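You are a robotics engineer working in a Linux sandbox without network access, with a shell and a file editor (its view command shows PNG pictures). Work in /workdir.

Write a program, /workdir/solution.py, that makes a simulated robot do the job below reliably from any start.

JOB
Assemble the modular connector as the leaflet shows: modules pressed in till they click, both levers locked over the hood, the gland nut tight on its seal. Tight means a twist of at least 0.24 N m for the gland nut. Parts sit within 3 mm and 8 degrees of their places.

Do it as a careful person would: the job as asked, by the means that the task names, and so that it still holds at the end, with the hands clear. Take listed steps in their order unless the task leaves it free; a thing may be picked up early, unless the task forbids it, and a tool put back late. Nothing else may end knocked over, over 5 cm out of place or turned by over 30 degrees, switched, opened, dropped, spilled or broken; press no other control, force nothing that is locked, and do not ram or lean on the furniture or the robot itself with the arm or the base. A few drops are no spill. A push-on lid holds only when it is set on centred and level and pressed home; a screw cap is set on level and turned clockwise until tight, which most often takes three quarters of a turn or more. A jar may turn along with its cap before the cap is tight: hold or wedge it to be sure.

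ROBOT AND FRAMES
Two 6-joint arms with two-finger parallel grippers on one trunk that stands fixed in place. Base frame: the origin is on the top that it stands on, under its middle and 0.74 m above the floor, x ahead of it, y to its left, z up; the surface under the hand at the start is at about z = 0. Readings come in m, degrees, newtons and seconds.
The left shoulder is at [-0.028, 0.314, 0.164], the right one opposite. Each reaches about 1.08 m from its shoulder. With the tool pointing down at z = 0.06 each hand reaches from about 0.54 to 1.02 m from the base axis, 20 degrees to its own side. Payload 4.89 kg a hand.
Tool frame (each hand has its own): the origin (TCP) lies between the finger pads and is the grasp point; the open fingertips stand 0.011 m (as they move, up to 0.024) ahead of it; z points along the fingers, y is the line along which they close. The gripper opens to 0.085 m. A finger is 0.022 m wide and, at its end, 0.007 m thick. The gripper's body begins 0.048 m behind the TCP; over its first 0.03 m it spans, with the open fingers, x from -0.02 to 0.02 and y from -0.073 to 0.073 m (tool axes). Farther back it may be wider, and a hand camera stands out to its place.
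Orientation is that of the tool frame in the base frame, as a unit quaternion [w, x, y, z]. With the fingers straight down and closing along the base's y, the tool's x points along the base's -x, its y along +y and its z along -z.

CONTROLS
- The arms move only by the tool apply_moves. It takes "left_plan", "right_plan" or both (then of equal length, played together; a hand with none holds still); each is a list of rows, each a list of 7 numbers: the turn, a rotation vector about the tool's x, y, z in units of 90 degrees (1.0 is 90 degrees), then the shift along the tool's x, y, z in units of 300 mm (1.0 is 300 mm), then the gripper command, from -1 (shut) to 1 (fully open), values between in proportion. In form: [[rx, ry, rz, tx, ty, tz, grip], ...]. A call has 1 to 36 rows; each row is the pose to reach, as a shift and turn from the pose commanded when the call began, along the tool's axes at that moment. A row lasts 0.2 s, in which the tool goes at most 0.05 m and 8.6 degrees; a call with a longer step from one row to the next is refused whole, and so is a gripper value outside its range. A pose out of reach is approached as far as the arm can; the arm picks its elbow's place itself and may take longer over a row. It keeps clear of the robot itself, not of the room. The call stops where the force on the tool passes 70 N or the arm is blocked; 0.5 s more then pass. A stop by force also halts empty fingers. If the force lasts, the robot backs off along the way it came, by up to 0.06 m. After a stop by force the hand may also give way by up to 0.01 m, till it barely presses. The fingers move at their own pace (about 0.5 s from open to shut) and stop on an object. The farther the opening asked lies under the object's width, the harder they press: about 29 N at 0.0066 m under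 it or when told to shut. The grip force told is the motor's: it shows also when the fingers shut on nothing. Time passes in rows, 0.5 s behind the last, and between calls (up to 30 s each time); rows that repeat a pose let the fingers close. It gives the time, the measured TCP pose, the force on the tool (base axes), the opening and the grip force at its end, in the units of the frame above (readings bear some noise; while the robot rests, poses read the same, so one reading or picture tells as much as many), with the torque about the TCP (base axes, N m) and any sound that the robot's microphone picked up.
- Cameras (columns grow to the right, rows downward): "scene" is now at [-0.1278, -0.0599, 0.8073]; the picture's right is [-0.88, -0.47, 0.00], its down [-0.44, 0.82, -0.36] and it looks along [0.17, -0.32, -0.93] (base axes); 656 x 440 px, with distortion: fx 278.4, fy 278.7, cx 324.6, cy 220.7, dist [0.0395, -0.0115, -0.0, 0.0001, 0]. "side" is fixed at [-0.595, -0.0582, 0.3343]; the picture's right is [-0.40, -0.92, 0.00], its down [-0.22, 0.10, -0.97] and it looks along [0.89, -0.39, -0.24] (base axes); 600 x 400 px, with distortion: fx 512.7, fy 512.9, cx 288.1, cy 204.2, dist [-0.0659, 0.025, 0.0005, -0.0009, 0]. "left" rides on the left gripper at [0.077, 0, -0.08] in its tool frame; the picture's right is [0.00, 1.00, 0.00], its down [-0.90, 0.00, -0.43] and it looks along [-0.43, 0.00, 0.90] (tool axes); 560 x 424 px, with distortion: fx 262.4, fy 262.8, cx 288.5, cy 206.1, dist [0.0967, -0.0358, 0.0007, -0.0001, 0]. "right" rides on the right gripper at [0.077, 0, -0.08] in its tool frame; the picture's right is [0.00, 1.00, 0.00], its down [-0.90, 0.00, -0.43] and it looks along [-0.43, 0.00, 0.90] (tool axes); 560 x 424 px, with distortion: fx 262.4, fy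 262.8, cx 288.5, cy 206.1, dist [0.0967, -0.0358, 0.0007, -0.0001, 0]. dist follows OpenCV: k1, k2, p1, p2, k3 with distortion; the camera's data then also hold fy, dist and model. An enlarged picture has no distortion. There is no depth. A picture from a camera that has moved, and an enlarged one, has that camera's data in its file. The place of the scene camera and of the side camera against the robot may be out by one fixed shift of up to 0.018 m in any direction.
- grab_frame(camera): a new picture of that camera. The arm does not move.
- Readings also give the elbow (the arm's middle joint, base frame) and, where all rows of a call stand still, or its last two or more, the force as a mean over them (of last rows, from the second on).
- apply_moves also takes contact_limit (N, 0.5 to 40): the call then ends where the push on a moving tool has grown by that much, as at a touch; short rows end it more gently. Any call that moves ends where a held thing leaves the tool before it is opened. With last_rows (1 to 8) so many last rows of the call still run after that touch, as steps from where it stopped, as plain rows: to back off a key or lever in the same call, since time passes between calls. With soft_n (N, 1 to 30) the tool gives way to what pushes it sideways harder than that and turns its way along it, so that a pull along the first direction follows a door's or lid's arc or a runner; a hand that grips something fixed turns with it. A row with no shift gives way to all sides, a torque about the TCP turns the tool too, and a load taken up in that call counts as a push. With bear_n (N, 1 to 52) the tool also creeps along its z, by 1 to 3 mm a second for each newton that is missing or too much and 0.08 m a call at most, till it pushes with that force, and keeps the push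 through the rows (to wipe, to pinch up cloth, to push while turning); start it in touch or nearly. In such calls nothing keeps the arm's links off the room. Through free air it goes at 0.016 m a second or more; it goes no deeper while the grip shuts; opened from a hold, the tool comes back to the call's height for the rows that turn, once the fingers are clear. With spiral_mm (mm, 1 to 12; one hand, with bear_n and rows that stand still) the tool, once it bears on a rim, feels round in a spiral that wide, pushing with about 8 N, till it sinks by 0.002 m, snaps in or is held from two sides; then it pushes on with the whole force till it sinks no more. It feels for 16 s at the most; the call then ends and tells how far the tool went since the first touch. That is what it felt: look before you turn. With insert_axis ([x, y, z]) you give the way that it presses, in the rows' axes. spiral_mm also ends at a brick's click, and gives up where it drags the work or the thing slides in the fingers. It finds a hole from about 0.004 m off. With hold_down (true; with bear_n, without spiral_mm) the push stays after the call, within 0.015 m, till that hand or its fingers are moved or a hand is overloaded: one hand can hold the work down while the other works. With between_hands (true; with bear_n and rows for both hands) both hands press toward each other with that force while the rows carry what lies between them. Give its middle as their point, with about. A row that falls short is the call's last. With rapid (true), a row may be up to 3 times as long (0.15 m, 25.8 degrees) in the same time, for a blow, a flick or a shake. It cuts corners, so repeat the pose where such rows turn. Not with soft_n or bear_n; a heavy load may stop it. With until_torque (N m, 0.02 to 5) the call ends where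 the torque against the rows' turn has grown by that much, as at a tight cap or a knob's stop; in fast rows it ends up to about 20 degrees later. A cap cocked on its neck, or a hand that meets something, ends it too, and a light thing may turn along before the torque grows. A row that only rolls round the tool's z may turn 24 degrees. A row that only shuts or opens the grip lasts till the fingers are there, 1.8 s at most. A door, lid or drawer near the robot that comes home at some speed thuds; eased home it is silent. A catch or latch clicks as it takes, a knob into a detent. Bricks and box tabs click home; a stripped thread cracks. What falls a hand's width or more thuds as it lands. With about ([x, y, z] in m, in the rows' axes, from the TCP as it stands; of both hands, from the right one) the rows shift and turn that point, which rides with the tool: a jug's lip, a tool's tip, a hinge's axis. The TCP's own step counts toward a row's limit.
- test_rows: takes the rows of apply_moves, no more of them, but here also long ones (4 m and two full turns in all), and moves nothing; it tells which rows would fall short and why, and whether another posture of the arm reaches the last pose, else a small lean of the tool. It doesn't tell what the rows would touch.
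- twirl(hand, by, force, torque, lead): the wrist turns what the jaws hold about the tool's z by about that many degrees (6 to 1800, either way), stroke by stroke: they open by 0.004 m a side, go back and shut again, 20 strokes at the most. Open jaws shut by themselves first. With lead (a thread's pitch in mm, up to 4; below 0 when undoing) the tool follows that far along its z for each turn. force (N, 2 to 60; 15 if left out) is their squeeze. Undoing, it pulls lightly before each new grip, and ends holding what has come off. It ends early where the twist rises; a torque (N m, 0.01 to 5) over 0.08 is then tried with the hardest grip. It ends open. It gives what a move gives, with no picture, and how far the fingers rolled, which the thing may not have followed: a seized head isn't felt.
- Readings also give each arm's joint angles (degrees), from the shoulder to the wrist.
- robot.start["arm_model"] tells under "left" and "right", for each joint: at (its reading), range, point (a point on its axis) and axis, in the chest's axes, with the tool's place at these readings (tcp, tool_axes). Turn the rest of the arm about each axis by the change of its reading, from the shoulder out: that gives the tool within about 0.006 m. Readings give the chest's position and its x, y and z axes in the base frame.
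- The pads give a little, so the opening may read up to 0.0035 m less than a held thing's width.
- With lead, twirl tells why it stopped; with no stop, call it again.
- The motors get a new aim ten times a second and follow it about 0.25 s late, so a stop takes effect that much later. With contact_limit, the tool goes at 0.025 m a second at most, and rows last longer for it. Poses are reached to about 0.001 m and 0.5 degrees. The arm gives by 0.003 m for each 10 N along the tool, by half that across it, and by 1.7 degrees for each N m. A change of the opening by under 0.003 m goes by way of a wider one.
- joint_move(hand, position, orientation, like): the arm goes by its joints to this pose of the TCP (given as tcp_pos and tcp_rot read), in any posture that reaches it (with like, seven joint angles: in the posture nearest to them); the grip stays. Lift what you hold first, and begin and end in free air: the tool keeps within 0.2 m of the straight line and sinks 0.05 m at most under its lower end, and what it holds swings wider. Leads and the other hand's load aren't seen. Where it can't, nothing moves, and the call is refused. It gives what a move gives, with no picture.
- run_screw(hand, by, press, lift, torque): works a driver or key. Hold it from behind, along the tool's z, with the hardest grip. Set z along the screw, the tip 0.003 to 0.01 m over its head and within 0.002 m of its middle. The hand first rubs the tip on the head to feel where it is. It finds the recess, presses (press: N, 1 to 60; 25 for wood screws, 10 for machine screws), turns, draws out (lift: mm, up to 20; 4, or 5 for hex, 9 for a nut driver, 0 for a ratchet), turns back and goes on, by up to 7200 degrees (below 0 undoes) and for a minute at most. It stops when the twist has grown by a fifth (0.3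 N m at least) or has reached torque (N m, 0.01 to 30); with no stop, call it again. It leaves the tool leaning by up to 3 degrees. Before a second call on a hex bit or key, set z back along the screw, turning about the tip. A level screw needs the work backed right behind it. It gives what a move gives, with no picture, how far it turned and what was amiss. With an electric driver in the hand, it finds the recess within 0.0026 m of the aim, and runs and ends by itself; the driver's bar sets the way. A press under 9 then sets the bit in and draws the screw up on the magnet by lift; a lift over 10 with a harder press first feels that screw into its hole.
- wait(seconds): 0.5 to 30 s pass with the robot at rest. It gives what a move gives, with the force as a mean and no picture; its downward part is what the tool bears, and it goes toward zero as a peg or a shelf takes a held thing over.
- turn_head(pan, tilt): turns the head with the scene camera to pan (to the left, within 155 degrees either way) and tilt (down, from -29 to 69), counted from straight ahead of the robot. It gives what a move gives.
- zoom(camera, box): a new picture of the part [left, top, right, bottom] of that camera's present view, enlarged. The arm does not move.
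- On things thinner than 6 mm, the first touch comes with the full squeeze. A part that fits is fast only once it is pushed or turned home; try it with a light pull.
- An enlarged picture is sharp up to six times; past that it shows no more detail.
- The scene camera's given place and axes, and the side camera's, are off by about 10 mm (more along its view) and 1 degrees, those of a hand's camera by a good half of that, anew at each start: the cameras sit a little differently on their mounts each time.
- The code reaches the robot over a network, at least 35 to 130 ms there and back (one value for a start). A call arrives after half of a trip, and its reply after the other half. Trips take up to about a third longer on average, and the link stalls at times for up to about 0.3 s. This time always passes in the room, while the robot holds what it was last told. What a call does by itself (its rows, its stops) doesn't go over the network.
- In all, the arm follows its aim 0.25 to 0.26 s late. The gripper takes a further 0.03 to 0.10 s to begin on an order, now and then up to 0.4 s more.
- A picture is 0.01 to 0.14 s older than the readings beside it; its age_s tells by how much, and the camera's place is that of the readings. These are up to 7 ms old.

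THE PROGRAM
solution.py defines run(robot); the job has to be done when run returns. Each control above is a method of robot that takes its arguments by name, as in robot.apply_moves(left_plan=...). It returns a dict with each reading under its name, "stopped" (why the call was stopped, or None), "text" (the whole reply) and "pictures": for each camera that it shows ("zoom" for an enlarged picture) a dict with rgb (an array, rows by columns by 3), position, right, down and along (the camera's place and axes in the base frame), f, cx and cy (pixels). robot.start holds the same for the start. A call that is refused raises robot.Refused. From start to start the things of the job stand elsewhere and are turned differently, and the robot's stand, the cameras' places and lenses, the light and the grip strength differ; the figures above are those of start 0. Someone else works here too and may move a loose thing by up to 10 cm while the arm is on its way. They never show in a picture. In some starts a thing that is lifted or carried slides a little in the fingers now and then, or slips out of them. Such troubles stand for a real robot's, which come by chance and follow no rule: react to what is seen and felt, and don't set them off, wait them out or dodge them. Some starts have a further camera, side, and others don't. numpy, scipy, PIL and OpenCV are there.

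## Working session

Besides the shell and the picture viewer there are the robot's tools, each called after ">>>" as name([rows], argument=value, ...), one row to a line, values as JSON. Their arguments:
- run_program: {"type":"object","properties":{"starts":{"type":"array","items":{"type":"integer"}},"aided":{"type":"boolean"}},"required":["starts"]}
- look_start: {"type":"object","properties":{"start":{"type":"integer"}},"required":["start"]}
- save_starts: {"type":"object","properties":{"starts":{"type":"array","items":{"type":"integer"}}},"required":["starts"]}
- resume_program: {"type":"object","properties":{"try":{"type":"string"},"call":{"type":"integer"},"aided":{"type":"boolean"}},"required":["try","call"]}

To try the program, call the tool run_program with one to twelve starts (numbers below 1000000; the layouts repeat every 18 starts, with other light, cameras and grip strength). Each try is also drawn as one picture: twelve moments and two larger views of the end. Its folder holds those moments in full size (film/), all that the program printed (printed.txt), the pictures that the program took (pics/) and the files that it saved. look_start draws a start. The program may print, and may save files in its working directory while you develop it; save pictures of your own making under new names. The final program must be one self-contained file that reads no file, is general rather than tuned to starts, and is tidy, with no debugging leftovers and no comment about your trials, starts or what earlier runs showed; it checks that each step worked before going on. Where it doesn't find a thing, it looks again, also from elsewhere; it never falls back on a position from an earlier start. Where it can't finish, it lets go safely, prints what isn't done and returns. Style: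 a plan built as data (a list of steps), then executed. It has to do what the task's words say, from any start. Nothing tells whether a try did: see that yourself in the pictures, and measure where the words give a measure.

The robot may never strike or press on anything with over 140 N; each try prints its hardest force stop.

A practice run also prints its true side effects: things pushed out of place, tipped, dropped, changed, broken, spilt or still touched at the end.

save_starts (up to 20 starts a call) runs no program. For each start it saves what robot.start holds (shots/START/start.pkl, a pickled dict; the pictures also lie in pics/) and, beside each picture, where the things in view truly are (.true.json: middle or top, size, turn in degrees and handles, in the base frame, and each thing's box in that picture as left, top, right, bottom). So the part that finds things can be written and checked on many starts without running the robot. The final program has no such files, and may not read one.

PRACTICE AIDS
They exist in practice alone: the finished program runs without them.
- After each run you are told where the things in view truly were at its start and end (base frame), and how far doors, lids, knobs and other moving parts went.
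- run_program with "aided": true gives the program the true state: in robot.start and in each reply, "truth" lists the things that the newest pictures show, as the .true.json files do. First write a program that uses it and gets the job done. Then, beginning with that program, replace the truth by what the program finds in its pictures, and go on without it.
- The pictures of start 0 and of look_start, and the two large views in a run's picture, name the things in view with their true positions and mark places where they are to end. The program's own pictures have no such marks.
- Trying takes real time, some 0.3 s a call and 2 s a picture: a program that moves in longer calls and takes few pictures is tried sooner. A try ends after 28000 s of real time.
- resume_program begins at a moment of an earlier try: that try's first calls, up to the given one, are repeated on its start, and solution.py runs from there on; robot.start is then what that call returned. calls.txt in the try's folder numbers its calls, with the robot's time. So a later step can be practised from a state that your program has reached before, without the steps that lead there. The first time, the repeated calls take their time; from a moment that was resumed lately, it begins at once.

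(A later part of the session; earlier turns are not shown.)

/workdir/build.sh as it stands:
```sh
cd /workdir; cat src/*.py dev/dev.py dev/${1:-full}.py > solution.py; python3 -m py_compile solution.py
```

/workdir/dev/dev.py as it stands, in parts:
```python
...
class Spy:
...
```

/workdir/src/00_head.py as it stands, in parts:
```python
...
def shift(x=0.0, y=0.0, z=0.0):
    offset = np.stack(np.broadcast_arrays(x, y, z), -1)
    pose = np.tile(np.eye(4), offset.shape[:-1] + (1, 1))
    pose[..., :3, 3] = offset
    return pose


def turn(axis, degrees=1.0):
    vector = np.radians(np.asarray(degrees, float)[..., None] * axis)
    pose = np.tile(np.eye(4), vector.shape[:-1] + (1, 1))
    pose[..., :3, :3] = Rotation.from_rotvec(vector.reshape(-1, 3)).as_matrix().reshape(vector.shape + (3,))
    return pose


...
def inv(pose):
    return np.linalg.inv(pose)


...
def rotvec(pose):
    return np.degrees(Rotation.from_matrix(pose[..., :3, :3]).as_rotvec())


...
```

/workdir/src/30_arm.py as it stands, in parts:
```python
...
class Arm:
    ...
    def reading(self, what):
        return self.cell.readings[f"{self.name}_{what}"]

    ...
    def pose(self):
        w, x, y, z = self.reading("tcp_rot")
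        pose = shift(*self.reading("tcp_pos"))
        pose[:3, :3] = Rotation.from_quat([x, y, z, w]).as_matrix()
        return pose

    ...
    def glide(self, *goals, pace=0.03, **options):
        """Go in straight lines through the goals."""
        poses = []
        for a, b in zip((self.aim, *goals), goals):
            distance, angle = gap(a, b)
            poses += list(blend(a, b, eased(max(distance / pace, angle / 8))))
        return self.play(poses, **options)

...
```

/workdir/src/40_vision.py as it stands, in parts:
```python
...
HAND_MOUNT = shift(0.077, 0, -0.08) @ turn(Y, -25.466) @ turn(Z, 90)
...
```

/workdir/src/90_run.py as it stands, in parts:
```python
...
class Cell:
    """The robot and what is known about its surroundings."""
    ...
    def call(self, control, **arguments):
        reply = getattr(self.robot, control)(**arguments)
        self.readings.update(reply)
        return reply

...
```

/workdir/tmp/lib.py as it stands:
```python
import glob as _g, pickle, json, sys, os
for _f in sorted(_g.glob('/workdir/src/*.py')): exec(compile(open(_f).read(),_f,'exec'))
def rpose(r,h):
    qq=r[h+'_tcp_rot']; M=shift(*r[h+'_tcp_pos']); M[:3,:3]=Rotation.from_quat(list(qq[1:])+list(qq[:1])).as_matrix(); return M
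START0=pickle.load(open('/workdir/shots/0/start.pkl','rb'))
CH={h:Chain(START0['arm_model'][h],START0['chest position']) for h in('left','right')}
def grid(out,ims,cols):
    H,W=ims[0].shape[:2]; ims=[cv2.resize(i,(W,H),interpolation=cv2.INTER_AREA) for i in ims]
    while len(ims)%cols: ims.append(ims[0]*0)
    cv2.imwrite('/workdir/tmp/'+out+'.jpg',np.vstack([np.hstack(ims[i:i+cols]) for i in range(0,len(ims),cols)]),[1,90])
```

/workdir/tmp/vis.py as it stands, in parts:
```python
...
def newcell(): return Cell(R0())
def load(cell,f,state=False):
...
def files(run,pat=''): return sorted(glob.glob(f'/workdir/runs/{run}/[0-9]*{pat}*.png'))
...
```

```bash
cd /workdir && cat tmp/lg.sh tmp/vis.py tmp/show.py tmp/v8.py tmp/fixpose.py; ls runs | tail -15; ls runs/016_start3 | head -30
```

```text
sed -e "s/np.float64//g; s/array//g; s/[()']//g; s/contact_limit/cl/; s/stopped in row//; s/ module//; s/, /,/g; s/  */ /g" runs/$1/log.txt | cut -c1-${2:-150}
import lib,time
from lib import *
import glob
np.set_printoptions(suppress=True,precision=2,linewidth=170)
class R0:
    def __init__(s): s.start=START0
def tpose(t):
    if t['tilt'] > 45: return shift(*t['centre']) @ turn(Z, t['yaw']) @ turn(Y, 90) @ shift(z=-0.021)
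    return shift(*t['centre'][:2], t['foot_top_z'][0]) @ turn(Z, t['yaw'])
def newcell(): return Cell(R0())
def load(cell,f,state=False):
    d=pickle.load(open(f[:-4]+'.pkl','rb')); cell.readings.update(d['read'])
    cam={'scene':cell.camera,'left':cell.arms[0].camera,'right':cell.arms[1].camera}[d['cam']]
    if state:
        cam.error=d['error']; cam.table_hue=d['hue']
        for n,x in d['things'].items(): t=cell.things[n]; t.pose,t.doubt,t.fitted=x
        for a,(n,h) in zip(cell.arms,d['loads']): a.load,a.hold=(cell.things[n] if n else None),h
    N=d['nominal']; v=View(cam,dict(position=N[:3,3],right=N[:3,0],down=N[:3,1],along=N[:3,2],rgb=cv2.imread(f[:-4]+'.png')[:,:,::-1],f=d['f'],cx=d['cx'],cy=d['cy']),robot_outlines(cell))
    v.truth=d['truth']; v.tag=f.split('/')[-2][4:]+'/'+os.path.basename(f)[:-4]; v.d=d
    return v
def canvas(v,s=1):
    im=cv2.resize(np.ascontiguousarray(v.rgb[:,:,::-1]).astype(np.uint8),None,fx=s,fy=s,interpolation=cv2.INTER_CUBIC)
    cv2.putText(im,v.tag,(4,16),0,0.55,(0,255,255),1); return im
def draw(im,v,thing,pose,s=1,col=None,reach=0.001):
    m=match_edges(v,thing,pose,reach)
    if m is None: return im
    for p,w,e in zip(v.project(carry(inv(v.pose)@pose,m.points)),m.weights,m.misses):
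        cv2.circle(im,tuple((((p+.5)*s-.5)*16).astype(int)),16,col or ((0,255,0) if w>0.1 and abs(e)<1.2 else (0,0,255)),-1,cv2.LINE_AA,4)
    return im
def err(thing,pose,t):
    P=tpose(t); c=carry(pose,thing.shape.centre[None])[0]
    return np.r_[(c[:2]-t['centre'][:2])*1e3, min(gap(P@tw,pose)[1] for tw in thing.shape.twins)]
def files(run,pat=''): return sorted(glob.glob(f'/workdir/runs/{run}/[0-9]*{pat}*.png'))
def calibrated(r):
    c=newcell(); h=c.housing
    vs=[load(c,f) for f in files(r,'housing')]; h.pose=tpose(vs[0].truth['housing'])
    for arm in c.arms:
        W=[mask_for(c,v,h) for v in vs if v.camera is arm.camera]
        firsts=[likeliest([v],h,poses_near(h,0.03),np.array([30,30,30,2,2,30]),2)[1] for v in W]
        h.pose=fit(W,h,h.pose,np.array([30,30,0,0,0,0.01]),0.003,first_poses=firsts)
    c.hv=vs
    return c
from vis import *
# show.py cols scale files...   overlays the state known at that time
ims=[]
for f in sys.argv[3:]:
    c=newcell(); v=load(c,f,True); s=float(sys.argv[2]); im=canvas(v,s)
    for a in c.arms:
        if a.load: draw(im,mask_for(c,v,a.load),a.load,a.pose@inv(a.hold),s)
    for n,t in c.things.items():
        if t.pose is not None and (n.split()[0] in f or os.environ.get('ALL')): draw(im,mask_for(c,v,t),t,t.pose,s)
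    ims.append(im)
grid('a',ims,int(sys.argv[1]))
from vis import *
for r,pat in [(f'015_start{i}','housing') for i in (0,1,4,5,8,9)]+[(f'016_start{i}','calibra') for i in (17,2,3)]:
    c=newcell(); h=c.housing; vs=[load(c,f) for f in files(r,pat)]; P=tpose(vs[0].truth['housing'])
    for arm in c.arms:
        h.pose=P; W=[mask_for(c,v,h) for v in vs if v.camera is arm.camera]
        firsts=[likeliest([v],h,poses_near(h,0.03),NEAR_TABLE,2)[1] for v in W]
        p=fit(W,h,P,ON_TABLE,0.003,first_poses=firsts)
        res=[np.r_[(inv(p)@(q:=fit([v],h,p,np.array([30,30,30,0,0,30]),0.002)))[:3,3]*1e3,yaw_of(inv(p)@q)] for v in W]
        print(r[4:],arm.name[0],arm.camera.error.round(1),(p[:2,3]*1e3).round(1),round(yaw_of(p),2),'rms',np.sqrt(np.mean(np.square(res),0)),[round(180-tilt_of(v.pose)) for v in W])
from vis import *
for r in glob.glob('/workdir/runs/015*'):
    J=[json.load(open(f)) for f in sorted(glob.glob(r+'/pics/*zoom.json'))]
    for f in glob.glob(r+'/0*.pkl'):
        d=pickle.load(open(f,'rb'))
        if d['cam']=='scene': continue
        j=min(J,key=lambda j:norm(j['position']-d['nominal'][:3,3])); N=shift(*j['position'])@turn(rotvec(np.c_[j['right'],j['down'],j['along']]))
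        if 'start4' in f and 'housing' in f: D=inv(d['nominal'])@N; print(D[:3,3]*1e3,rotvec(D))
        assert gap(N,d['nominal'])[0]<0.003; d['nominal']=N; pickle.dump(d,open(f,'wb'))
009_start17
010_start17
011_start17
012_start17
013_start17
014_start17
015_start0
015_start1
015_start4
015_start5
015_start8
015_start9
016_start17
016_start2
016_start3
009_scene.pkl
009_scene.png
013_calibra_housing.pkl
013_calibra_housing.png
016_calibra_housing.pkl
016_calibra_housing.png
019_calibra_housing.pkl
019_calibra_housing.png
022_calibra_housing.pkl
022_calibra_housing.png
025_calibra_housing.pkl
025_calibra_housing.png
031_calibra_housing.pkl
031_calibra_housing.png
034_calibra_housing.pkl
034_calibra_housing.png
038_calibra_housing.pkl
038_calibra_housing.png
042_calibra_housing.pkl
042_calibra_housing.png
045_inspect_grey.pkl
045_inspect_grey.png
052_confirm_grey.pkl
052_confirm_grey.png
058_set_dow_grey.pkl
058_set_dow_grey.png
059_check_l_grey.pkl
059_check_l_grey.png
068_inspect_grey.pkl
068_inspect_grey.png
```

```bash
cd /workdir && bash tmp/lg.sh 016_start17 170 | head -120
```

```text
done: all things found
done: grey upright and within reach
done: orange upright and within reach
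done: green upright and within reach
done: blue upright and within reach
done: hood upright and within reach
done: seal upright and within reach
done: nut upright and within reach
 inspect 48 grey [ 0.8,-0.3, 0. ],tilt,0.0,0,yaw,73.4,72.0
 pick 50 grey left tilt 0 room 0.01 open 0.054
 confirm 52 grey [0. 0.] [ 0.8,-0.3, 0. ],tilt,0.0,0,yaw,73.4,72.0
 # 54 l {cl: 6} [0.3434,-0.1058,0.0538] F [0.5,-0.4,0.5] M [-0.01,0.04,0.04] w 0.0544 0.1 
 confirm 59 housing [ 0.5 -0.2] [-0.4, 0.3, 3. ],tilt,0.0,0,yaw,97.1,97.0
 load 60 grey True [-1.1 0.2 -1.4] [-0.1 -2. 0.1] w 0.0303 [ 0.4,-0.8, 2.6],tilt,2.0,0,yaw,96.6,-84.0
 # 62 l {cl: 6} [0.1672,0.0333,0.0997] F [-0.2,0.7,-0.8] M [0.0,0.0,0.01] w 0.0303 26.8 
 # 63 l {bear_n: 25} [0.1667,0.0312,0.0769] F [-3.5,6.7,25.1] M [0.09,0.13,-0.04] w 0.0303 27.1 snap
 # 67 l {cl: 8} [0.1672,0.0324,0.0898] F [0.0,-0.4,0.6] M [0.02,-0.02,0.01] w 0.0 22.0 4 left hand: the force on th 
 # 68 l {bear_n: 30} [0.1671,0.0328,0.0894] F [-2.5,6.5,30.5] M [0.16,0.04,0.0] w 0.0 17.6 
done: grey clicked into its slot
 inspect 72 orange [-0.5, 0.2, 0. ],tilt,0.0,0,yaw,129.1,131.0
 pick 74 orange left tilt 0 room 0.035 open 0.054
 confirm 76 orange [ 0.8 -0.6] [ 0.3,-0.4, 0. ],tilt,0.0,0,yaw,132.1,131.0
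 # 78 l {cl: 6} [0.3184,-0.0581,0.0524] F [-1.1,-0.7,-0.2] M [0.0,0.01,0.02] w 0.0545 0.1 
 confirm 82 housing [0. 0.] [-0.4, 0.3, 3. ],tilt,0.0,0,yaw,97.1,97.0
 load 83 orange True [ 0.1 -0.4 0.2] [ 0.2 -1. -0.1] w 0.0301 [-0.2,-0.3, 1.8],tilt,1.5,1,yaw,96.9,-83.0
 # 85 l {cl: 6} [0.1642,0.0512,0.1009] F [0.1,0.0,-0.2] M [0.02,-0.02,0.0] w 0.0301 27.1 
 # 86 l {bear_n: 25} [0.1643,0.0501,0.0774] F [-4.5,6.9,26.5] M [0.06,0.14,-0.03] w 0.0301 27.1 snap
 # 90 l {cl: 8} [0.1647,0.0506,0.09] F [-0.5,-0.3,0.2] M [-0.04,-0.01,-0.01] w 0.0 22.1 2 left hand: the force on th 
 # 91 l {bear_n: 30} [0.1646,0.0503,0.0896] F [-4.2,7.1,28.4] M [0.24,0.15,-0.02] w 0.0 17.6 
done: orange clicked into its slot
 inspect 95 green [-0.3, 0.4, 0. ],tilt,0.0,0,yaw,116.2,115.0
 pick 97 green left tilt 0 room 0.043 open 0.054
 confirm 99 green [0. 0.] [-0.3, 0.4, 0. ],tilt,0.0,0,yaw,116.2,115.0
 # 101 l {cl: 6} [0.3156,0.1471,0.0523] F [-0.8,-0.8,0.6] M [0.0,0.0,0.05] w 0.0541 0.0 
 confirm 106 housing [ 0.6 -0.8] [ 0.2,-0.4, 3. ],tilt,0.0,0,yaw,97.0,97.0
 load 107 green True [-1.6 0.4 -0.4] [-0.2 -0.4 0.1] w 0.0301 [-0. ,-1.2, 0.1],tilt,0.6,0,yaw,97.3,-83.0
 # 109 l {cl: 6} [0.1623,0.0687,0.1006] F [-0.3,0.3,-0.7] M [-0.04,-0.02,0.01] w 0.0301 26.9 
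 # 110 l {bear_n: 25} [0.1623,0.0683,0.0762] F [-5.6,3.2,25.7] M [0.04,0.15,-0.03] w 0.0301 26.5 snap
 # 114 l {cl: 8} [0.1618,0.069,0.09] F [0.5,0.5,1.6] M [-0.01,-0.01,-0.02] w 0.0 21.8 2 left hand: the force on th 
 # 115 l {bear_n: 30} [0.1618,0.069,0.0896] F [-2.1,4.9,31.4] M [0.11,0.04,-0.01] w 0.0 17.0 
done: green clicked into its slot
 inspect 119 blue [ 0.7,-1. , 0. ],tilt,0.0,0,yaw,87.5,88.0
 pick 121 blue left tilt 0 room 0.033 open 0.054
 confirm 123 blue [0. 0.] [ 0.7,-1. , 0. ],tilt,0.0,0,yaw,87.5,88.0
 # 125 l {cl: 6} [0.274,-0.2051,0.0532] F [0.2,-0.6,0.0] M [0.03,0.0,0.01] w 0.0544 0.2 
 confirm 129 housing [0. 0.] [ 0.2,-0.4, 3. ],tilt,0.0,0,yaw,97.0,97.0
 load 130 blue True [-1. 0.2 0.4] [-0.1 0.4 0. ] w 0.0304 [ 0.7,-0.7, 0.8],tilt,0.5,0,yaw,96.6,97.0
 # 132 l {cl: 6} [0.1589,0.0862,0.1022] F [0.0,-1.2,0.0] M [-0.01,0.02,0.0] w 0.0304 27.6 
 # 133 l {bear_n: 25} [0.1598,0.0859,0.0769] F [-0.3,5.5,23.5] M [0.1,-0.11,0.02] w 0.0304 26.8 snap
 # 137 l {cl: 8} [0.1594,0.086,0.0901] F [0.3,0.5,0.9] M [0.02,-0.02,0.03] w 0.0 21.7 2 left hand: the force on th 
 # 138 l {bear_n: 30} [0.1596,0.0856,0.0897] F [-5.4,4.2,29.0] M [0.06,0.11,-0.03] w 0.0 17.0 
done: blue clicked into its slot
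 inspect 145 hood [-0.4, 0.3, 0. ],tilt,0.0,0,yaw,94.0,-86.0
 pick 147 hood right tilt 0 room 0.006 open 0.067
 confirm 149 hood [0. 0.] [-0.4, 0.3, 0. ],tilt,0.0,0,yaw,94.0,-86.0
 # 151 r {cl: 6} [0.2522,0.2782,0.0441] F [0.0,0.4,-0.2] M [0.04,0.0,0.0] w 0.0672 0.1 
 confirm 155 housing [-1.1 0.9] [-0.9, 0.5, 3. ],tilt,0.0,0,yaw,96.8,97.0
 load 156 hood True [-0.6 0.2 0.1] [ 0.1 -0.1 0.1] w 0.043 [-0.4, 0.9, 0.8],tilt,0.2,0,yaw,97.0,-83.0
 # 158 r {cl: 5} [0.1634,0.0552,0.0842] F [-0.1,0.3,-1.4] M [-0.04,0.02,0.02] w 0.043 26.8 
 # 159 r {bear_n: 10} [0.164,0.0554,0.0844] F [0.0,-1.8,6.7] M [-0.19,0.03,0.05] w 0.0428 26.5 
done: hood on the housing
 confirm 167 housing [ 1.1 -1.9] [ 0.2,-1.4, 3. ],tilt,0.0,0,yaw,96.8,97.0
 # 169 l {cl: 6} [0.161,0.1534,0.0398] F [-0.3,0.3,-0.5] M [0.01,0.03,-0.02] w 0.0 22.1 
 # 170 l {cl: 7} [0.1616,0.1486,0.0397] F [0.9,0.3,-0.2] M [0.0,0.0,0.0] w 0.0 21.6 4 left hand: the force on th 
setback: the lever did not stop in its locked place
 confirm 182 housing [ 0.5 -0.8] [ 0.2,-1.4, 3. ],tilt,0.0,0,yaw,96.8,97.0
 # 184 l {cl: 6} [0.1612,0.1529,0.0401] F [0.3,-0.1,0.5] M [0.02,0.01,-0.04] w 0.0 22.3 
 # 185 l {cl: 7} [0.1613,0.1462,0.0408] F [-0.8,0.9,-0.5] M [0.0,0.05,0.02] w 0.0 21.6 4 left hand: the force on th 
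setback: the lever did not stop in its locked place
 confirm 197 housing [ 0.6 -0.6] [ 0.2,-1.2, 3. ],tilt,0.0,0,yaw,96.8,97.0
 # 199 l {cl: 6} [0.1608,0.1521,0.0407] F [0.0,0.4,-0.4] M [-0.05,0.0,-0.01] w 0.0 21.5 
 # 200 l {cl: 7} [0.1633,0.1303,0.0757] F [-0.2,2.2,-0.9] M [0.05,0.02,-0.02] w 0.0 21.4 20 left hand: the force on t 
done: first lever locked
 confirm 204 housing [0.7 1.1] [ 0.9,-0.1, 3. ],tilt,0.0,0,yaw,97.0,97.0
 # 206 l {cl: 6} [0.1771,-0.0437,0.0396] F [0.1,0.6,-0.7] M [0.01,0.0,0.03] w 0.0 21.3 
 # 207 l {cl: 7} [0.1741,-0.019,0.0766] F [-0.5,-1.4,-0.9] M [-0.01,0.0,0.02] w 0.0 17.1 20 left hand: the force on t 
done: second lever locked
 inspect 213 seal [ 0.5, 0.4,-0.5],tilt,0.0,0,yaw,-6.2,40.0
 pick 216 seal left tilt 30 room 0.028 open 0.04
 confirm 219 seal [-1.2 -0.5] [-0.7,-0.2,-0.5],tilt,0.0,0,yaw,-9.7,40.0
 # 221 l {cl: 6} [0.1378,0.2856,0.029] F [0.6,1.3,0.2] M [0.0,-0.01,0.01] w 0.0403 0.0 
 # 224 l {} [0.1675,0.2513,0.1541] F [0.1,-0.7,-0.5] M [-0.01,-0.03,0.01] w 0.0001 18.4 12 left hand: the held thing thud
setback: the seal slipped out of the fingers
 inspect 236 seal [ 0.2, 0.5,-0.5],tilt,0.0,0,yaw,-4.7,35.0
 pick 240 seal left tilt 20 room 0.027 open 0.04
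 confirm 242 seal [-0.7 -0. ] [-0.5, 0.5,-0.5],tilt,0.0,0,yaw,-3.2,35.0
 # 244 l {cl: 6} [0.1536,0.2739,0.0288] F [0.3,-0.1,0.2] M [0.03,0.0,0.03] w 0.0402 0.1 
 # 248 l {} [0.2982,0.0454,0.1173] F [1.1,0.2,0.6] M [0.0,-0.01,-0.02] w 0.0 19.8 12 left hand: the held thing 
setback: the seal slipped out of the fingers
 inspect 263 seal [-0.1, 0.1,-0.1],tilt,90.0,90,yaw,-7.1,-97.0
 pick 265 seal left tilt 30 room 0.016 open 0.04
 confirm 267 seal [0. 0.] [-0.1, 0.1,-0.1],tilt,90.0,90,yaw,-7.1,-97.0
 # 269 l {cl: 6} [0.2678,0.0717,0.0288] F [-0.3,0.1,-0.6] M [-0.02,-0.02,0.01] w 0.0399 0.0 
 load 275 seal True [-0.2 -0.2 -0.2] [-0. 2.4 -0.1] w 0.016 [2. ,0.4,0.3],tilt,2.5,177,yaw,19.9,159.0
 # 276 l {cl: 3} [0.3178,0.0214,0.0261] F [0.6,-0.2,0.9] M [-0.01,0.0,-0.01] w 0.016 27.0 12 left hand: the force on t 
 inspect 281 seal [ 1.1, 0.1,-0.5],tilt,0.0,180,yaw,-0.5,160.0
 pick 283 seal left tilt 0 room 0.031 open 0.04
 confirm 285 seal [0. 0.] [ 1.1, 0.1,-0.5],tilt,0.0,180,yaw,-0.5,160.0
 # 287 l {cl: 6} [0.3003,0.0151,0.036] F [0.3,-0.2,-0.2] M [-0.02,0.02,-0.04] w 0.0399 0.1 
 confirm 291 housing [0.1 0.7] [-0.2, 0. , 3. ],tilt,0.0,0,yaw,97.0,97.0
 load 292 seal True [ 1. -0.1 -0.5] [0. 0.6 0. ] w 0.0161 [0.1,1. ,0.5],tilt,0.3,180,yaw,97.1,-58.0
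 # 294 l {cl: 3} [0.1636,0.0557,0.1479] F [0.1,-0.6,-0.2] M [0.03,0.01,0.0] w 0.0161 27.0 2 left hand: the force on th 
setback: the seal did not enter the gland
 load 307 seal True [-0.1 0.5 0. ] [-0.1 -0.1 0. ] w 0.0161 [ 0.2,-0.4, 0.3],tilt,0.5,180,yaw,-39.9,165.0
 # 308 l {cl: 3} [0.3007,0.0149,0.0361] F [0.0,0.4,0.5] M [-0.04,-0.01,0.03] w 0.0161 26.9 11 left hand: the force on t 
 inspect 313 seal [ 0.3,-0.3,-0.5],tilt,0.0,180,yaw,-0.1,165.0
 pick 315 seal left tilt 0 room 0.031 open 0.04
 confirm 317 seal [0. 0.] [ 0.3,-0.3,-0.5],tilt,0.0,180,yaw,-0.1,165.0
 # 319 l {cl: 6} [0.3022,0.0155,0.0364] F [0.5,-0.7,0.0] M [-0.01,-0.01,-0.02] w 0.0403 0.1 
 # 322 l {} [0.2554,0.0233,0.1418] F [0.0,0.5,-0.3] M [0.01,-0.04,0.04] w 0.0003 18.9 9 left hand: the held thing 
setback: the seal slipped out of the fingers
NOT DONE: seal in the gland
NOT DONE: gland nut tight
NOT DONE: hands clear
real 571 cpu 97
```

```bash
cd /workdir && cat > dev/e7.py <<'EOF'

def run(robot):
    spy = Spy(robot); cell = Cell(spy)
    try:
        arm = cell.arms[0]
        def pic():
            p = spy.zoom(camera='left', box=[200,150,260,195])['pictures']['zoom']
            return shift(*p['position']) @ turn(rotvec(np.c_[p['right'], p['down'], p['along']])) @ inv(HAND_MOUNT), p
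        def d(a, b): s = inv(a) @ b; return np.r_[s[:3, 3] * 1e3, rotvec(s)].round(2)
        A = arm.aim
        for k, goal in enumerate([shift(0,0.1,0.05) @ A, shift(-0.05,0.1,0.05) @ A @ turn(Z, 60), shift(-0.05,0.1,0.1) @ A @ turn(Y, 20), shift(0,0,0.05) @ A]):
            arm.glide(goal); r = arm.pose
            print('move', k, 'read-goal', d(goal, r), cell.readings['t'])
            P, p = pic(); print('  pic ', d(r, P))
            if k == 0: print({a: b for a, b in p.items() if a != 'rgb'})
            print('  pic ', d(r, pic()[0]))
            for w in (0.5, 1, 3):
                cell.call('wait', seconds=w); print('  wait', w, d(r, arm.pose), cell.readings['t'], arm.reading('joint angles')); print('  pic ', d(r, pic()[0]))
    except Exception: traceback.print_exc(file=sys.stdout)
EOF
bash build.sh e7
```

```text
(no output)
```

>>> run_program(starts=[0], aided=true)

```text
start 0: the program ran to its end; ended at 40 s after 36 calls; force stops 0; side effects: none; picture: runs/017_start0/film.png
truly, at the start (base frame, m): connector housing middle [0.205, -0.29, 0.024], turned -45.0 degrees; connector hood middle [0.396, -0.389, 0.037], turned -142.0 degrees; gland seal middle [0.26, -0.583, 0.011], turned -137.0 degrees; grey power module middle [0.175, -0.149, 0.021], turned -45.0 degrees; orange signal module middle [0.159, -0.092, 0.021], turned 76.0 degrees; green data module middle [-0.02, -0.081, 0.021], turned -124.0 degrees; blue air module middle [0.028, -0.264, 0.024], turned -86.0 degrees; gland nut middle [0.301, -0.426, 0.011], turned -110.0 degrees; leaflet middle [0.426, -0.093, 0.133], turned -37.0 degrees; right locking lever middle [0.247, -0.332, 0.026], turned to 50.0 degrees (shut 0.0, open 50.0)
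truly, at the end (base frame, m): connector housing middle [0.205, -0.29, 0.024], turned -45.0 degrees; connector hood middle [0.396, -0.389, 0.037], turned -142.0 degrees; gland seal middle [0.26, -0.583, 0.011], turned -137.0 degrees; grey power module middle [0.175, -0.149, 0.021], turned -45.0 degrees; orange signal module middle [0.159, -0.092, 0.021], turned 76.0 degrees; green data module middle [-0.02, -0.081, 0.021], turned -124.0 degrees; blue air module middle [0.028, -0.264, 0.024], turned -86.0 degrees; gland nut middle [0.301, -0.426, 0.011], turned -110.0 degrees; leaflet middle [0.426, -0.093, 0.133], turned -37.0 degrees
truly, parts that move: right locking lever turns from 0 (shut) to 50 (open) degrees: 50 at the start, 50 to 50 on the way, 50 at the end
```

```bash
cd /workdir && cat runs/017_start0/log.txt
```

```text
move 0 read-goal [-0.6 -0.1 -0.5  0.   0.   0. ] 2.4
  pic  [ 0.23 -0.45  0.72  0.02  0.02 -0.05]
{'position': array([0.39 , 0.01 , 0.457]), 'right': array([-0.001,  1.   , -0.   ]), 'down': array([0.903, 0.001, 0.43 ]), 'along': array([ 0.43 ,  0.   , -0.903]), 'f': 2460.3, 'cx': 823.4, 'cy': 522.7, 'age_s': 0.019}
  pic  [ 0.23 -0.55  0.72  0.01  0.02 -0.05]
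  wait 0.5 [ 0.  -0.1  0.1  0.   0.   0. ] 3.8 [31.8, 9.7, 0.0, 74.9, 84.6, 90.0, 31.8]
  pic  [ 0.23 -0.55  0.72  0.02  0.02 -0.05]
  wait 1 [ 0.  -0.1  0.1  0.   0.   0. ] 5.6 [31.8, 9.7, 0.0, 74.9, 84.6, 90.0, 31.8]
  pic  [ 0.23 -0.55  0.72  0.02  0.02 -0.05]
  wait 3 [ 0.  -0.1  0.1  0.   0.   0. ] 9.4 [31.8, 9.7, 0.0, 74.9, 84.6, 90.0, 31.8]
  pic  [ 0.23 -0.56  0.72  0.02  0.02 -0.05]
move 1 read-goal [ 1.21 -1.5  -0.   -0.1   0.06  0.16] 12.7
  pic  [-0.12 -0.63  0.8   0.01  0.02 -0.03]
  pic  [-0.11 -0.62  0.8   0.01  0.02 -0.04]
  wait 0.5 [-0.   -0.    0.1   0.    0.   -0.06] 14.2 [34.9, 4.6, 0.0, 80.8, 85.3, 90.2, -25.3]
  pic  [-0.2  -0.67  0.81  0.01  0.02 -0.04]
  wait 1 [-0.   -0.    0.1   0.    0.   -0.06] 15.9 [34.9, 4.6, 0.0, 80.8, 85.3, 90.2, -25.3]
  pic  [-0.2  -0.67  0.81  0.01  0.02 -0.04]
  wait 3 [-0.   -0.    0.1   0.    0.   -0.06] 19.7 [34.9, 4.6, 0.0, 80.8, 85.3, 90.2, -25.3]
  pic  [-0.2  -0.67  0.81  0.01  0.02 -0.04]
move 2 read-goal [-0.57 -0.4   0.11  0.17  0.04 -0.32] 23.0
  pic  [ 0.03 -0.2   0.95 -0.06 -0.07 -0.01]
  pic  [ 0.03 -0.22  0.95 -0.06 -0.07 -0.01]
  wait 0.5 [-0.13 -0.    0.06  0.   -0.    0.  ] 24.4 [30.1, 15.5, 0.0, 58.0, 56.1, 80.1, 28.9]
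  pic  [-0.01 -0.23  1.05 -0.07 -0.07  0.01]
  wait 1 [-0.13 -0.    0.06  0.   -0.    0.  ] 26.1 [30.1, 15.5, 0.0, 58.0, 56.1, 80.1, 28.9]
  pic  [-0.01 -0.23  1.05 -0.07 -0.07  0.01]
  wait 3 [-0.13 -0.    0.06  0.   -0.    0.  ] 29.9 [30.1, 15.5, 0.0, 58.0, 56.1, 80.1, 28.9]
  pic  [-0.01 -0.23  1.05 -0.07 -0.07  0.01]
move 3 read-goal [ 0.1   0.4   0.8  -0.23  0.    0.  ] 32.6
  pic  [-0.02 -0.39  0.77  0.09  0.05 -0.02]
  pic  [-0.02 -0.39  0.77  0.09  0.05 -0.02]
  wait 0.5 [ 0.   0.1 -0.1  0.   0.   0. ] 34.0 [39.6, 20.7, 0.0, 61.0, 81.5, 90.1, 39.6]
  pic  [-0.02 -0.39  0.67  0.09  0.05 -0.02]
  wait 1 [ 0.   0.1 -0.1  0.   0.   0. ] 35.8 [39.6, 20.7, 0.0, 61.0, 81.5, 90.1, 39.6]
  pic  [-0.02 -0.39  0.67  0.09  0.05 -0.02]
  wait 3 [ 0.   0.1 -0.1  0.   0.   0. ] 39.5 [39.6, 20.7, 0.0, 61.0, 81.5, 90.1, 39.6]
  pic  [-0.02 -0.38  0.67  0.09  0.05 -0.02]
```

```bash
cd /workdir/tmp && cat lib.py | head -30; cat > v9.py <<'EOF'
from vis import *
for r in ('016_start17','016_start2','016_start3'):
    D={'left':[], 'right':[]}
    for f in files(r):
        d=pickle.load(open(f[:-4]+'.pkl','rb'))
        if d['cam']=='scene': continue
        c=newcell(); c.readings.update(d['read']); a=c.arms[d['cam']=='right']
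        P=d['nominal']@inv(HAND_MOUNT); s=inv(a.pose)@P; C=a.pose@HAND_MOUNT
        D[d['cam']].append(np.r_[s[:3,3]*1e3,rotvec(s),(P-a.pose)[:3,3]*1e3, (d['nominal']-C)[:3,3]*1e3, a.pose[:3,3]*100])
    for k,v in D.items():
        v=np.array(v); print(r,k,len(v),'mean',v.mean(0)[:12],'\n   sd',v.std(0)[:12])
    if r.endswith('17'): print(np.array(D['left'])[::2])
EOF
OMP_NUM_THREADS=1 python3 v9.py
```

```text
import glob as _g, pickle, json, sys, os
for _f in sorted(_g.glob('/workdir/src/*.py')): exec(compile(open(_f).read(),_f,'exec'))
def rpose(r,h):
    qq=r[h+'_tcp_rot']; M=shift(*r[h+'_tcp_pos']); M[:3,:3]=Rotation.from_quat(list(qq[1:])+list(qq[:1])).as_matrix(); return M
START0=pickle.load(open('/workdir/shots/0/start.pkl','rb'))
CH={h:Chain(START0['arm_model'][h],START0['chest position']) for h in('left','right')}
def grid(out,ims,cols):
    H,W=ims[0].shape[:2]; ims=[cv2.resize(i,(W,H),interpolation=cv2.INTER_AREA) for i in ims]
    while len(ims)%cols: ims.append(ims[0]*0)
    cv2.imwrite('/workdir/tmp/'+out+'.jpg',np.vstack([np.hstack(ims[i:i+cols]) for i in range(0,len(ims),cols)]),[1,90])
016_start17 left 41 mean [-0.13  0.1   0.71 -0.   -0.02 -0.06  0.32 -0.11 -0.78  0.29 -0.14 -0.8 ] 
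   sd [0.41 0.28 0.19 0.05 0.05 0.04 0.17 0.19 0.14 0.17 0.21 0.13]
016_start17 right 8 mean [-0.38  0.21 -1.12 -0.01 -0.04 -0.08 -0.34  0.32  1.17 -0.23  0.23  1.12] 
   sd [0.36 0.27 0.2  0.06 0.08 0.03 0.26 0.1  0.16 0.3  0.09 0.14]
[[ -0.01   0.5    0.85   0.04   0.05  -0.07   0.48  -0.18  -0.84   0.42  -0.23  -0.78  17.21   8.15  17.21]
 [  0.67   0.19   0.71  -0.05  -0.03  -0.03   0.25  -0.36  -0.9    0.32  -0.28  -0.95  22.89   1.64  15.37]
 [ -0.1    0.25   0.89  -0.07   0.04  -0.02   0.27  -0.01  -0.89   0.17  -0.1   -0.84  34.21  -9.34  12.8 ]
 [  0.11  -0.01   0.5    0.01  -0.08  -0.14   0.02  -0.11  -0.5    0.21  -0.2   -0.61  16.61   3.28  13.55]
 [  0.08  -0.16   0.67  -0.01  -0.06  -0.09   0.18  -0.02  -0.67   0.34  -0.06  -0.75  32.1   -6.58  12.56]
 [  0.11  -0.38   0.9   -0.03  -0.03  -0.07   0.38  -0.06  -0.9    0.52  -0.09  -0.95  16.4    4.99  13.63]
 [  0.2   -0.2    0.85   0.09  -0.03  -0.05   0.28  -0.03  -0.85   0.26  -0.1   -0.89  32.27  14.23  12.62]
 [ -0.43   0.27   0.95  -0.07   0.05  -0.03   0.33  -0.39  -0.95   0.21  -0.47  -0.88  16.19   6.82  13.6 ]
 [ -0.17   0.23   0.8    0.04   0.04  -0.09   0.23  -0.16  -0.8    0.17  -0.22  -0.75  27.51 -19.97  12.42]
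 [ -0.29   0.25   0.58  -0.03  -0.01  -0.09   0.28  -0.26  -0.58   0.12  -0.26  -0.6   16.09   8.53  13.55]
 [ -0.62   0.7    0.7    0.11   0.13  -0.18   0.49  -0.57  -0.9    0.49  -0.75  -0.71  15.72  14.99  11.32]
 [ -0.22   0.58   0.72  -0.05   0.01  -0.08   0.32  -0.18  -0.87   0.16  -0.22  -0.79  15.86  14.8   11.35]
 [  0.19   0.18   0.64   0.04  -0.07  -0.07   0.08  -0.25  -0.64   0.18  -0.27  -0.73  20.06  24.81  26.91]
 [  0.29   0.05   0.81   0.07  -0.05  -0.04   0.3   -0.    -0.8    0.38  -0.02  -0.87  18.45  28.44  16.98]
 [  0.99   0.13   0.29   0.07   0.07  -0.09   0.8   -0.27  -0.61   0.75  -0.24  -0.49  29.09   6.35   9.88]
 [  0.64  -0.13   0.45   0.01   0.06  -0.1    0.35   0.09  -0.71   0.33   0.21  -0.61  28.62   6.91  11.24]
 [ -0.82  -0.29   0.2    0.06  -0.09  -0.02   0.32  -0.19  -0.81   0.14  -0.19  -0.76  35.42   3.48  10.98]
 [ -0.1    0.15   0.81  -0.09   0.01  -0.05   0.18   0.03  -0.81   0.06  -0.12  -0.8   30.     1.51  12.12]
 [ -0.21  -0.23   0.78   0.01  -0.06  -0.01   0.2    0.24  -0.78   0.21   0.15  -0.86  16.39   5.47  18.75]
 [ -0.27   0.21   0.82  -0.02  -0.04  -0.04   0.35  -0.01  -0.82   0.24  -0.05  -0.88  30.13   1.49  12.13]
 [ -0.45   0.33   0.71  -0.04  -0.02  -0.1    0.55  -0.08  -0.72   0.4   -0.19  -0.74  29.84   1.57  12.08]]
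016_start2 left 9 mean [-0.14 -0.01  0.87 -0.02 -0.01  0.02 -0.19 -0.32 -0.88 -0.29 -0.34 -0.87] 
   sd [0.3  0.26 0.16 0.06 0.06 0.05 0.14 0.12 0.14 0.18 0.15 0.16]
016_start2 right 39 mean [ 0.31 -0.01 -0.98 -0.01 -0.01 -0.01  0.4   0.03  1.    0.35  0.06  0.98] 
   sd [0.32 0.36 0.17 0.05 0.04 0.06 0.2  0.3  0.19 0.21 0.3  0.2 ]
016_start3 left 54 mean [-0.08 -0.07  0.89  0.03 -0.04  0.1   0.23 -0.22 -0.9   0.36 -0.15 -0.96] 
   sd [0.3  0.29 0.16 0.08 0.08 0.04 0.2  0.17 0.16 0.16 0.18 0.16]
016_start3 right 62 mean [-0.26 -0.05 -1.16 -0.01  0.    0.09 -0.22  0.26  1.21 -0.17  0.32  1.21] 
   sd [0.4  0.28 0.18 0.07 0.08 0.05 0.21 0.2  0.19 0.18 0.18 0.16]
```

```bash
cd /workdir && for s in 2 3 17; do bash tmp/lg.sh 016_start$s 120 | grep -E "bear_n: (30|25)" ; done; cd tmp; OMP_NUM_THREADS=1 python3 v8.py
```

```text
 # 89 r {bear_n: 25} [0.1625,0.2258,0.0758] F [-5.4,-10.0,25.7] M [-0.21,0.12,0.06] w 0.0302 39.3 snap
 # 94 r {bear_n: 30} [0.1632,0.2257,0.0896] F [-4.6,-3.4,29.1] M [-0.07,0.12,0.03] w 0.0 29.0 
 # 109 r {bear_n: 30} [0.1638,0.2241,0.0894] F [-3.8,-5.6,30.9] M [-0.14,0.12,0.0] w 0.0 29.0 
 # 127 r {bear_n: 25} [0.1623,0.2069,0.0769] F [-3.1,-9.1,26.4] M [-0.11,0.08,0.04] w 0.0297 38.9 snap
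 # 132 r {bear_n: 30} [0.1627,0.2062,0.0894] F [-4.9,-5.9,29.1] M [-0.19,0.12,-0.03] w 0.0 28.4 
 # 147 l {bear_n: 30} [0.1627,0.2045,0.0895] F [-8.2,1.6,32.4] M [0.21,0.25,0.04] w 0.0001 28.6 
 # 168 r {bear_n: 25} [0.1622,0.1888,0.0771] F [-2.8,-4.7,25.6] M [0.01,0.06,0.03] w 0.0299 39.2 snap
 # 173 r {bear_n: 30} [0.1618,0.187,0.0894] F [-2.7,-2.0,31.8] M [0.0,0.08,0.0] w 0.0002 29.2 
 # 188 l {bear_n: 30} [0.1637,0.1869,0.0894] F [-5.0,1.1,28.7] M [0.23,0.16,0.03] w 0.0001 29.0 
 # 231 r {bear_n: 25} [0.1619,0.17,0.0749] F [-3.0,-7.8,24.4] M [-0.19,0.0,0.04] w 0.0299 38.6 snap
 # 236 r {bear_n: 30} [0.1621,0.1712,0.0865] F [-0.3,-6.1,29.3] M [-0.13,-0.03,0.01] w 0.0301 38.2 
 # 251 l {bear_n: 30} [0.1621,0.1685,0.0894] F [0.3,5.3,28.5] M [0.31,-0.01,-0.02] w 0.0001 28.5 
 # 116 r {bear_n: 25} [0.2203,0.3255,0.0761] F [1.7,-4.6,25.1] M [-0.06,-0.13,-0.02] w 0.0295 24.8 snap
 # 135 r {bear_n: 30} [0.2196,0.3255,0.0896] F [-3.1,-9.0,30.7] M [-0.28,0.09,0.03] w 0.0 14.5 
 # 153 r {bear_n: 25} [0.2087,0.3129,0.0797] F [-2.7,-7.6,24.4] M [-0.13,-0.09,0.02] w 0.0298 25.0 snap
 # 158 r {bear_n: 30} [0.2071,0.313,0.0895] F [-0.9,-5.0,30.2] M [-0.09,0.0,-0.01] w 0.0 14.8 
 # 176 r {bear_n: 25} [0.1949,0.2985,0.0757] F [-2.0,-7.9,25.6] M [-0.16,-0.01,-0.01] w 0.0301 25.2 snap
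 # 181 r {bear_n: 30} [0.1958,0.3,0.0794] F [2.7,-8.3,28.2] M [-0.11,-0.2,0.0] w 0.0297 24.8 
 # 63 l {bear_n: 25} [0.1667,0.0312,0.0769] F [-3.5,6.7,25.1] M [0.09,0.13,-0.04] w 0.0303 27.1 snap
 # 68 l {bear_n: 30} [0.1671,0.0328,0.0894] F [-2.5,6.5,30.5] M [0.16,0.04,0.0] w 0.0 17.6 
 # 86 l {bear_n: 25} [0.1643,0.0501,0.0774] F [-4.5,6.9,26.5] M [0.06,0.14,-0.03] w 0.0301 27.1 snap
 # 91 l {bear_n: 30} [0.1646,0.0503,0.0896] F [-4.2,7.1,28.4] M [0.24,0.15,-0.02] w 0.0 17.6 
 # 110 l {bear_n: 25} [0.1623,0.0683,0.0762] F [-5.6,3.2,25.7] M [0.04,0.15,-0.03] w 0.0301 26.5 snap
 # 115 l {bear_n: 30} [0.1618,0.069,0.0896] F [-2.1,4.9,31.4] M [0.11,0.04,-0.01] w 0.0 17.0 
 # 133 l {bear_n: 25} [0.1598,0.0859,0.0769] F [-0.3,5.5,23.5] M [0.1,-0.11,0.02] w 0.0304 26.8 snap
 # 138 l {bear_n: 30} [0.1596,0.0856,0.0897] F [-5.4,4.2,29.0] M [0.06,0.11,-0.03] w 0.0 17.0 
start0 l [-2.1  2.3  2.1 -0.1  0.7 -0.8] [ 204.9 -290.3] -44.24 rms [0.19 0.14 0.24 0.03] [25, 25, 25, 25]
start0 r [-2.7 -1.   2.5 -0.2  0.5 -0.1] [ 205.5 -290. ] -44.99 rms [0.23 0.12 0.51 0.04] [25, 25, 25, 45]
start1 l [ 1.7  2.3  0.2  0.1 -0.1 -0. ] [205.  289.8] -135.11 rms [0.32 0.16 0.35 0.07] [25, 25, 25, 45]
start1 r [-0.4  2.3  1.9  0.1 -0.2  0.1] [204.8 290.2] -134.91 rms [0.07 0.07 0.07 0.06] [25, 25, 25, 25]
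start4 l [-3.4  3.9 -5.7  0.1 -0.4  1.5] [135.8 238.2] -135.46 rms [0.19 0.18 0.61 0.01] [25, 25, 25, 45]
start4 r [ 0.6 -4.8 -6.3  0.   0.  -1.1] [135.  237.5] -132.95 rms [0.27 0.1  0.14 0.06] [25, 25, 25, 25]
start5 l [ 3.9 -0.5 -9.4  0.5 -0.1  0.4] [215.3 263.2] -132.41 rms [0.19 0.35 0.35 0.07] [25, 25, 24, 44]
start5 r [-0.8  2.3 -8.5  0.5 -0.1  0.1] [215.4 263.9] -132.0 rms [0.07 0.04 0.16 0.07] [25, 24, 25, 25]
start8 l [-0.2  5.   0.1  0.1 -0.3 -0.3] [183.4  44.8] 98.85 rms [0.04 0.04 0.14 0.05] [25, 25, 25, 25]
start8 r [ 2.5  1.5 -9.3  0.3 -0.7  0.3] [183.1  45.5] 98.41 rms [0.69 0.13 0.23 0.05] [25, 25, 25, 45]
start9 l [ 2.1  1.6  6.3 -0.  -0.9  0.5] [ 230.5 -313.3] -36.15 rms [0.12 0.17 0.21 0.07] [25, 25, 25, 45]
start9 r [-2.4  0.8 -7.2  0.1 -0.3  0.4] [ 230.5 -312.7] -36.77 rms [0.06 0.18 0.51 0.03] [25, 25, 25, 45]
start17 l [ 5.1 -2.2  0.9  0.6  0.4  0.2] [164.2  55.2] 96.97 rms [0.33 0.32 0.4  0.13] [25, 3, 44, 24]
start17 r [-2.8  1.3  3.  -0.2 -0.  -0. ] [163.2  55.5] 96.73 rms [0.34 0.21 0.47 0.06] [25, 3, 45, 45]
start2 l [ 3.  -2.7  0.4  0.4 -0.1  0. ] [162.1 200.4] -90.64 rms [0.11 0.09 0.14 0.06] [25, 3, 44, 25]
start2 r [ 2.4  6.3  4.9  0.3 -0.4  0.8] [162.5 200.9] -91.34 rms [0.38 0.33 0.5  0.06] [25, 3, 45, 25]
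start3 l [-2.9 -5.1  4.5  0.7 -1.2  0.9] [204.  307.6] -133.99 rms [0.32 0.43 0.39 0.07] [25, 3, 44, 24, 24]
start3 r [ 2.5  0.4  4.4 -0.   0.   0.1] [203.7 308.3] -133.35 rms [0.34 0.35 0.8  0.06] [25, 3, 45, 25]
```

```bash
cd /workdir/tmp && python3 - <<'EOF'
import re
s=open('vis.py').read()
s=s.replace("    N=d['nominal'];","""    N=d['nominal']
    if d['cam']!='scene':
        a=cell.arms[d['cam']=='right']; mode=os.environ.get('MODE','read')
        if mode=='read': N=a.pose@HAND_MOUNT
        if mode=='mix':
            T=N@inv(HAND_MOUNT); T[:3,3]=a.pose[:3,3]; N=T@HAND_MOUNT
   """)
open('vis.py','w').write(s)
EOF
(MODE=read OMP_NUM_THREADS=1 python3 v8.py > a.txt & MODE=mix OMP_NUM_THREADS=1 python3 v8.py > b.txt; wait); cat a.txt; echo; cat b.txt
```

```text
start0 l [ 1.   2.4  2.9 -0.  -0.   0.9] [ 205.5 -290.1] -46.16 rms [0.18 0.27 0.13 0.04] [25, 25, 25, 25]
start0 r [-4.9 -0.1  1.6 -0.1  1.  -0.8] [ 205.2 -289.8] -44.15 rms [0.26 0.14 0.45 0.07] [25, 25, 25, 45]
start1 l [-1.3  1.3  0.7 -0.1  0.6 -1.1] [205.1 290.2] -133.81 rms [0.19 0.18 0.3  0.02] [25, 25, 25, 45]
start1 r [ 0.   3.2  1.2  0.2 -0.3 -0. ] [205.2 290.1] -134.82 rms [0.07 0.17 0.12 0.09] [25, 25, 25, 25]
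start4 l [-5.7  4.4 -5.3  0.1  0.1 -0.1] [135.5 238.1] -133.63 rms [0.24 0.22 0.43 0.05] [25, 25, 25, 45]
start4 r [ 1.9 -4.2 -7.1  0.  -0.3 -0.2] [135.3 237.9] -133.73 rms [0.36 0.15 0.33 0.08] [25, 25, 25, 25]
start5 l [ 2.8 -1.3 -8.6  0.4  0.1 -0.2] [215.3 264. ] -131.83 rms [0.14 0.34 0.4  0.1 ] [25, 25, 24, 44]
start5 r [-0.8  2.4 -9.4  0.4 -0.1 -0.3] [215.5 264. ] -131.6 rms [0.19 0.08 0.16 0.03] [25, 25, 25, 25]
start8 l [-0.9  4.6  0.9  0.  -0.2 -0.6] [183.  45.] 99.19 rms [0.11 0.13 0.14 0.09] [25, 25, 25, 25]
start8 r [  3.2   1.4 -10.3   0.2  -0.9   0.7] [183.2  44.9] 97.92 rms [0.31 0.1  0.12 0.07] [25, 25, 25, 45]
start9 l [ 2.1  2.   6.3  0.1 -0.8  0.3] [ 230.5 -313.3] -35.97 rms [0.42 0.56 0.63 0.06] [25, 25, 25, 45]
start9 r [-3.   1.8 -8.2  0.1 -0.1 -0.3] [ 230.7 -313.2] -36.09 rms [0.22 0.2  0.43 0.08] [25, 25, 25, 45]
start17 l [ 3.8 -2.8  1.8  0.5  0.7 -0.5] [163.7  55.2] 97.74 rms [0.31 0.32 0.45 0.08] [25, 3, 44, 24]
start17 r [-3.3  1.6  2.2 -0.3  0.1 -0.4] [163.7  55. ] 97.11 rms [0.15 0.11 0.28 0.08] [25, 3, 45, 45]
start2 l [ 3.  -3.1  1.2  0.4 -0.1 -0.1] [161.9 200.6] -90.45 rms [0.06 0.05 0.14 0.04] [25, 3, 44, 25]
start2 r [ 0.9  7.8  3.7  0.6 -0.1 -0. ] [161.9 200.8] -90.45 rms [0.12 0.12 0.23 0.09] [25, 2, 44, 24]
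start3 l [-3.3 -5.2  5.4  0.7 -1.1  0.2] [204.1 307.9] -133.19 rms [0.2  0.24 0.34 0.07] [25, 3, 44, 24, 24]
start3 r [ 0.1  1.7  3.5  0.1  0.5 -0.8] [204.3 308. ] -132.23 rms [0.39 0.19 0.6  0.04] [25, 3, 45, 25]

start0 l [ 1.   2.3  2.9 -0.  -0.   0.6] [ 205.4 -290. ] -45.84 rms [0.08 0.12 0.13 0.03] [25, 25, 25, 25]
start0 r [-3.8  0.   1.5 -0.1  0.7 -0.4] [ 205.1 -290. ] -44.63 rms [0.29 0.11 0.5  0.04] [25, 25, 25, 45]
start1 l [ 0.5  1.9  0.6  0.1  0.2 -0.4] [204.8 290. ] -134.61 rms [0.23 0.2  0.38 0.04] [25, 25, 25, 45]
start1 r [ 0.3  3.1  1.2  0.1 -0.4  0.1] [204.9 289.9] -134.82 rms [0.08 0.09 0.11 0.05] [25, 25, 25, 25]
start4 l [-6.4  4.5 -5.2  0.2  0.3 -0.2] [135.6 238.1] -133.58 rms [0.15 0.23 0.44 0.01] [25, 25, 25, 45]
start4 r [ 4.  -4.1 -7.1  0.1 -0.7  0.5] [135.4 237.8] -134.69 rms [0.31 0.17 0.33 0.06] [25, 25, 25, 25]
start5 l [ 2.6 -1.4 -8.6  0.4  0.2 -0.3] [215.3 263.8] -131.62 rms [0.09 0.28 0.36 0.08] [25, 25, 24, 44]
start5 r [-1.7  2.9 -9.5  0.5  0.1 -0.7] [215.4 263.8] -131.19 rms [0.09 0.1  0.14 0.06] [25, 24, 25, 25]
start8 l [ 0.1  4.9  0.9  0.1 -0.4 -0.3] [183.1  45. ] 98.8 rms [0.03 0.04 0.13 0.05] [25, 25, 25, 25]
start8 r [  1.5   1.4 -10.5   0.2  -0.5  -0.1] [183.2  44.9] 98.83 rms [0.32 0.13 0.2  0.04] [25, 25, 25, 45]
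start9 l [ 2.   1.7  6.6  0.1 -0.8  0.3] [ 230.4 -313.1] -36.0 rms [0.32 0.37 0.46 0.08] [25, 25, 25, 45]
start9 r [-2.5  1.9 -8.2  0.2 -0.2 -0.2] [ 230.5 -313.2] -36.17 rms [0.21 0.21 0.42 0.07] [25, 25, 25, 45]
start17 l [ 3.9 -3.1  1.8  0.4  0.7 -0.5] [163.7  55.2] 97.73 rms [0.13 0.35 0.51 0.07] [25, 3, 45, 24]
start17 r [-3.8  2.3  2.1 -0.2  0.2 -0.6] [163.7  55.2] 97.37 rms [0.2  0.17 0.32 0.09] [25, 3, 45, 45]
start2 l [ 2.1 -3.3  1.1  0.3  0.1 -0.3] [162.2 200.7] -90.23 rms [0.03 0.05 0.11 0.04] [25, 3, 44, 25]
start2 r [ 1.5  7.8  3.6  0.6 -0.2  0.3] [162.1 200.7] -90.74 rms [0.1  0.19 0.32 0.07] [25, 3, 44, 24]
start3 l [-2.9 -5.3  5.4  0.7 -1.2  0.6] [203.9 307.8] -133.68 rms [0.2  0.16 0.34 0.06] [25, 3, 44, 24, 24]
start3 r [ 1.2  1.5  3.4  0.1  0.3 -0.5] [204.1 307.9] -132.61 rms [0.46 0.16 0.67 0.04] [25, 3, 45, 25]
```

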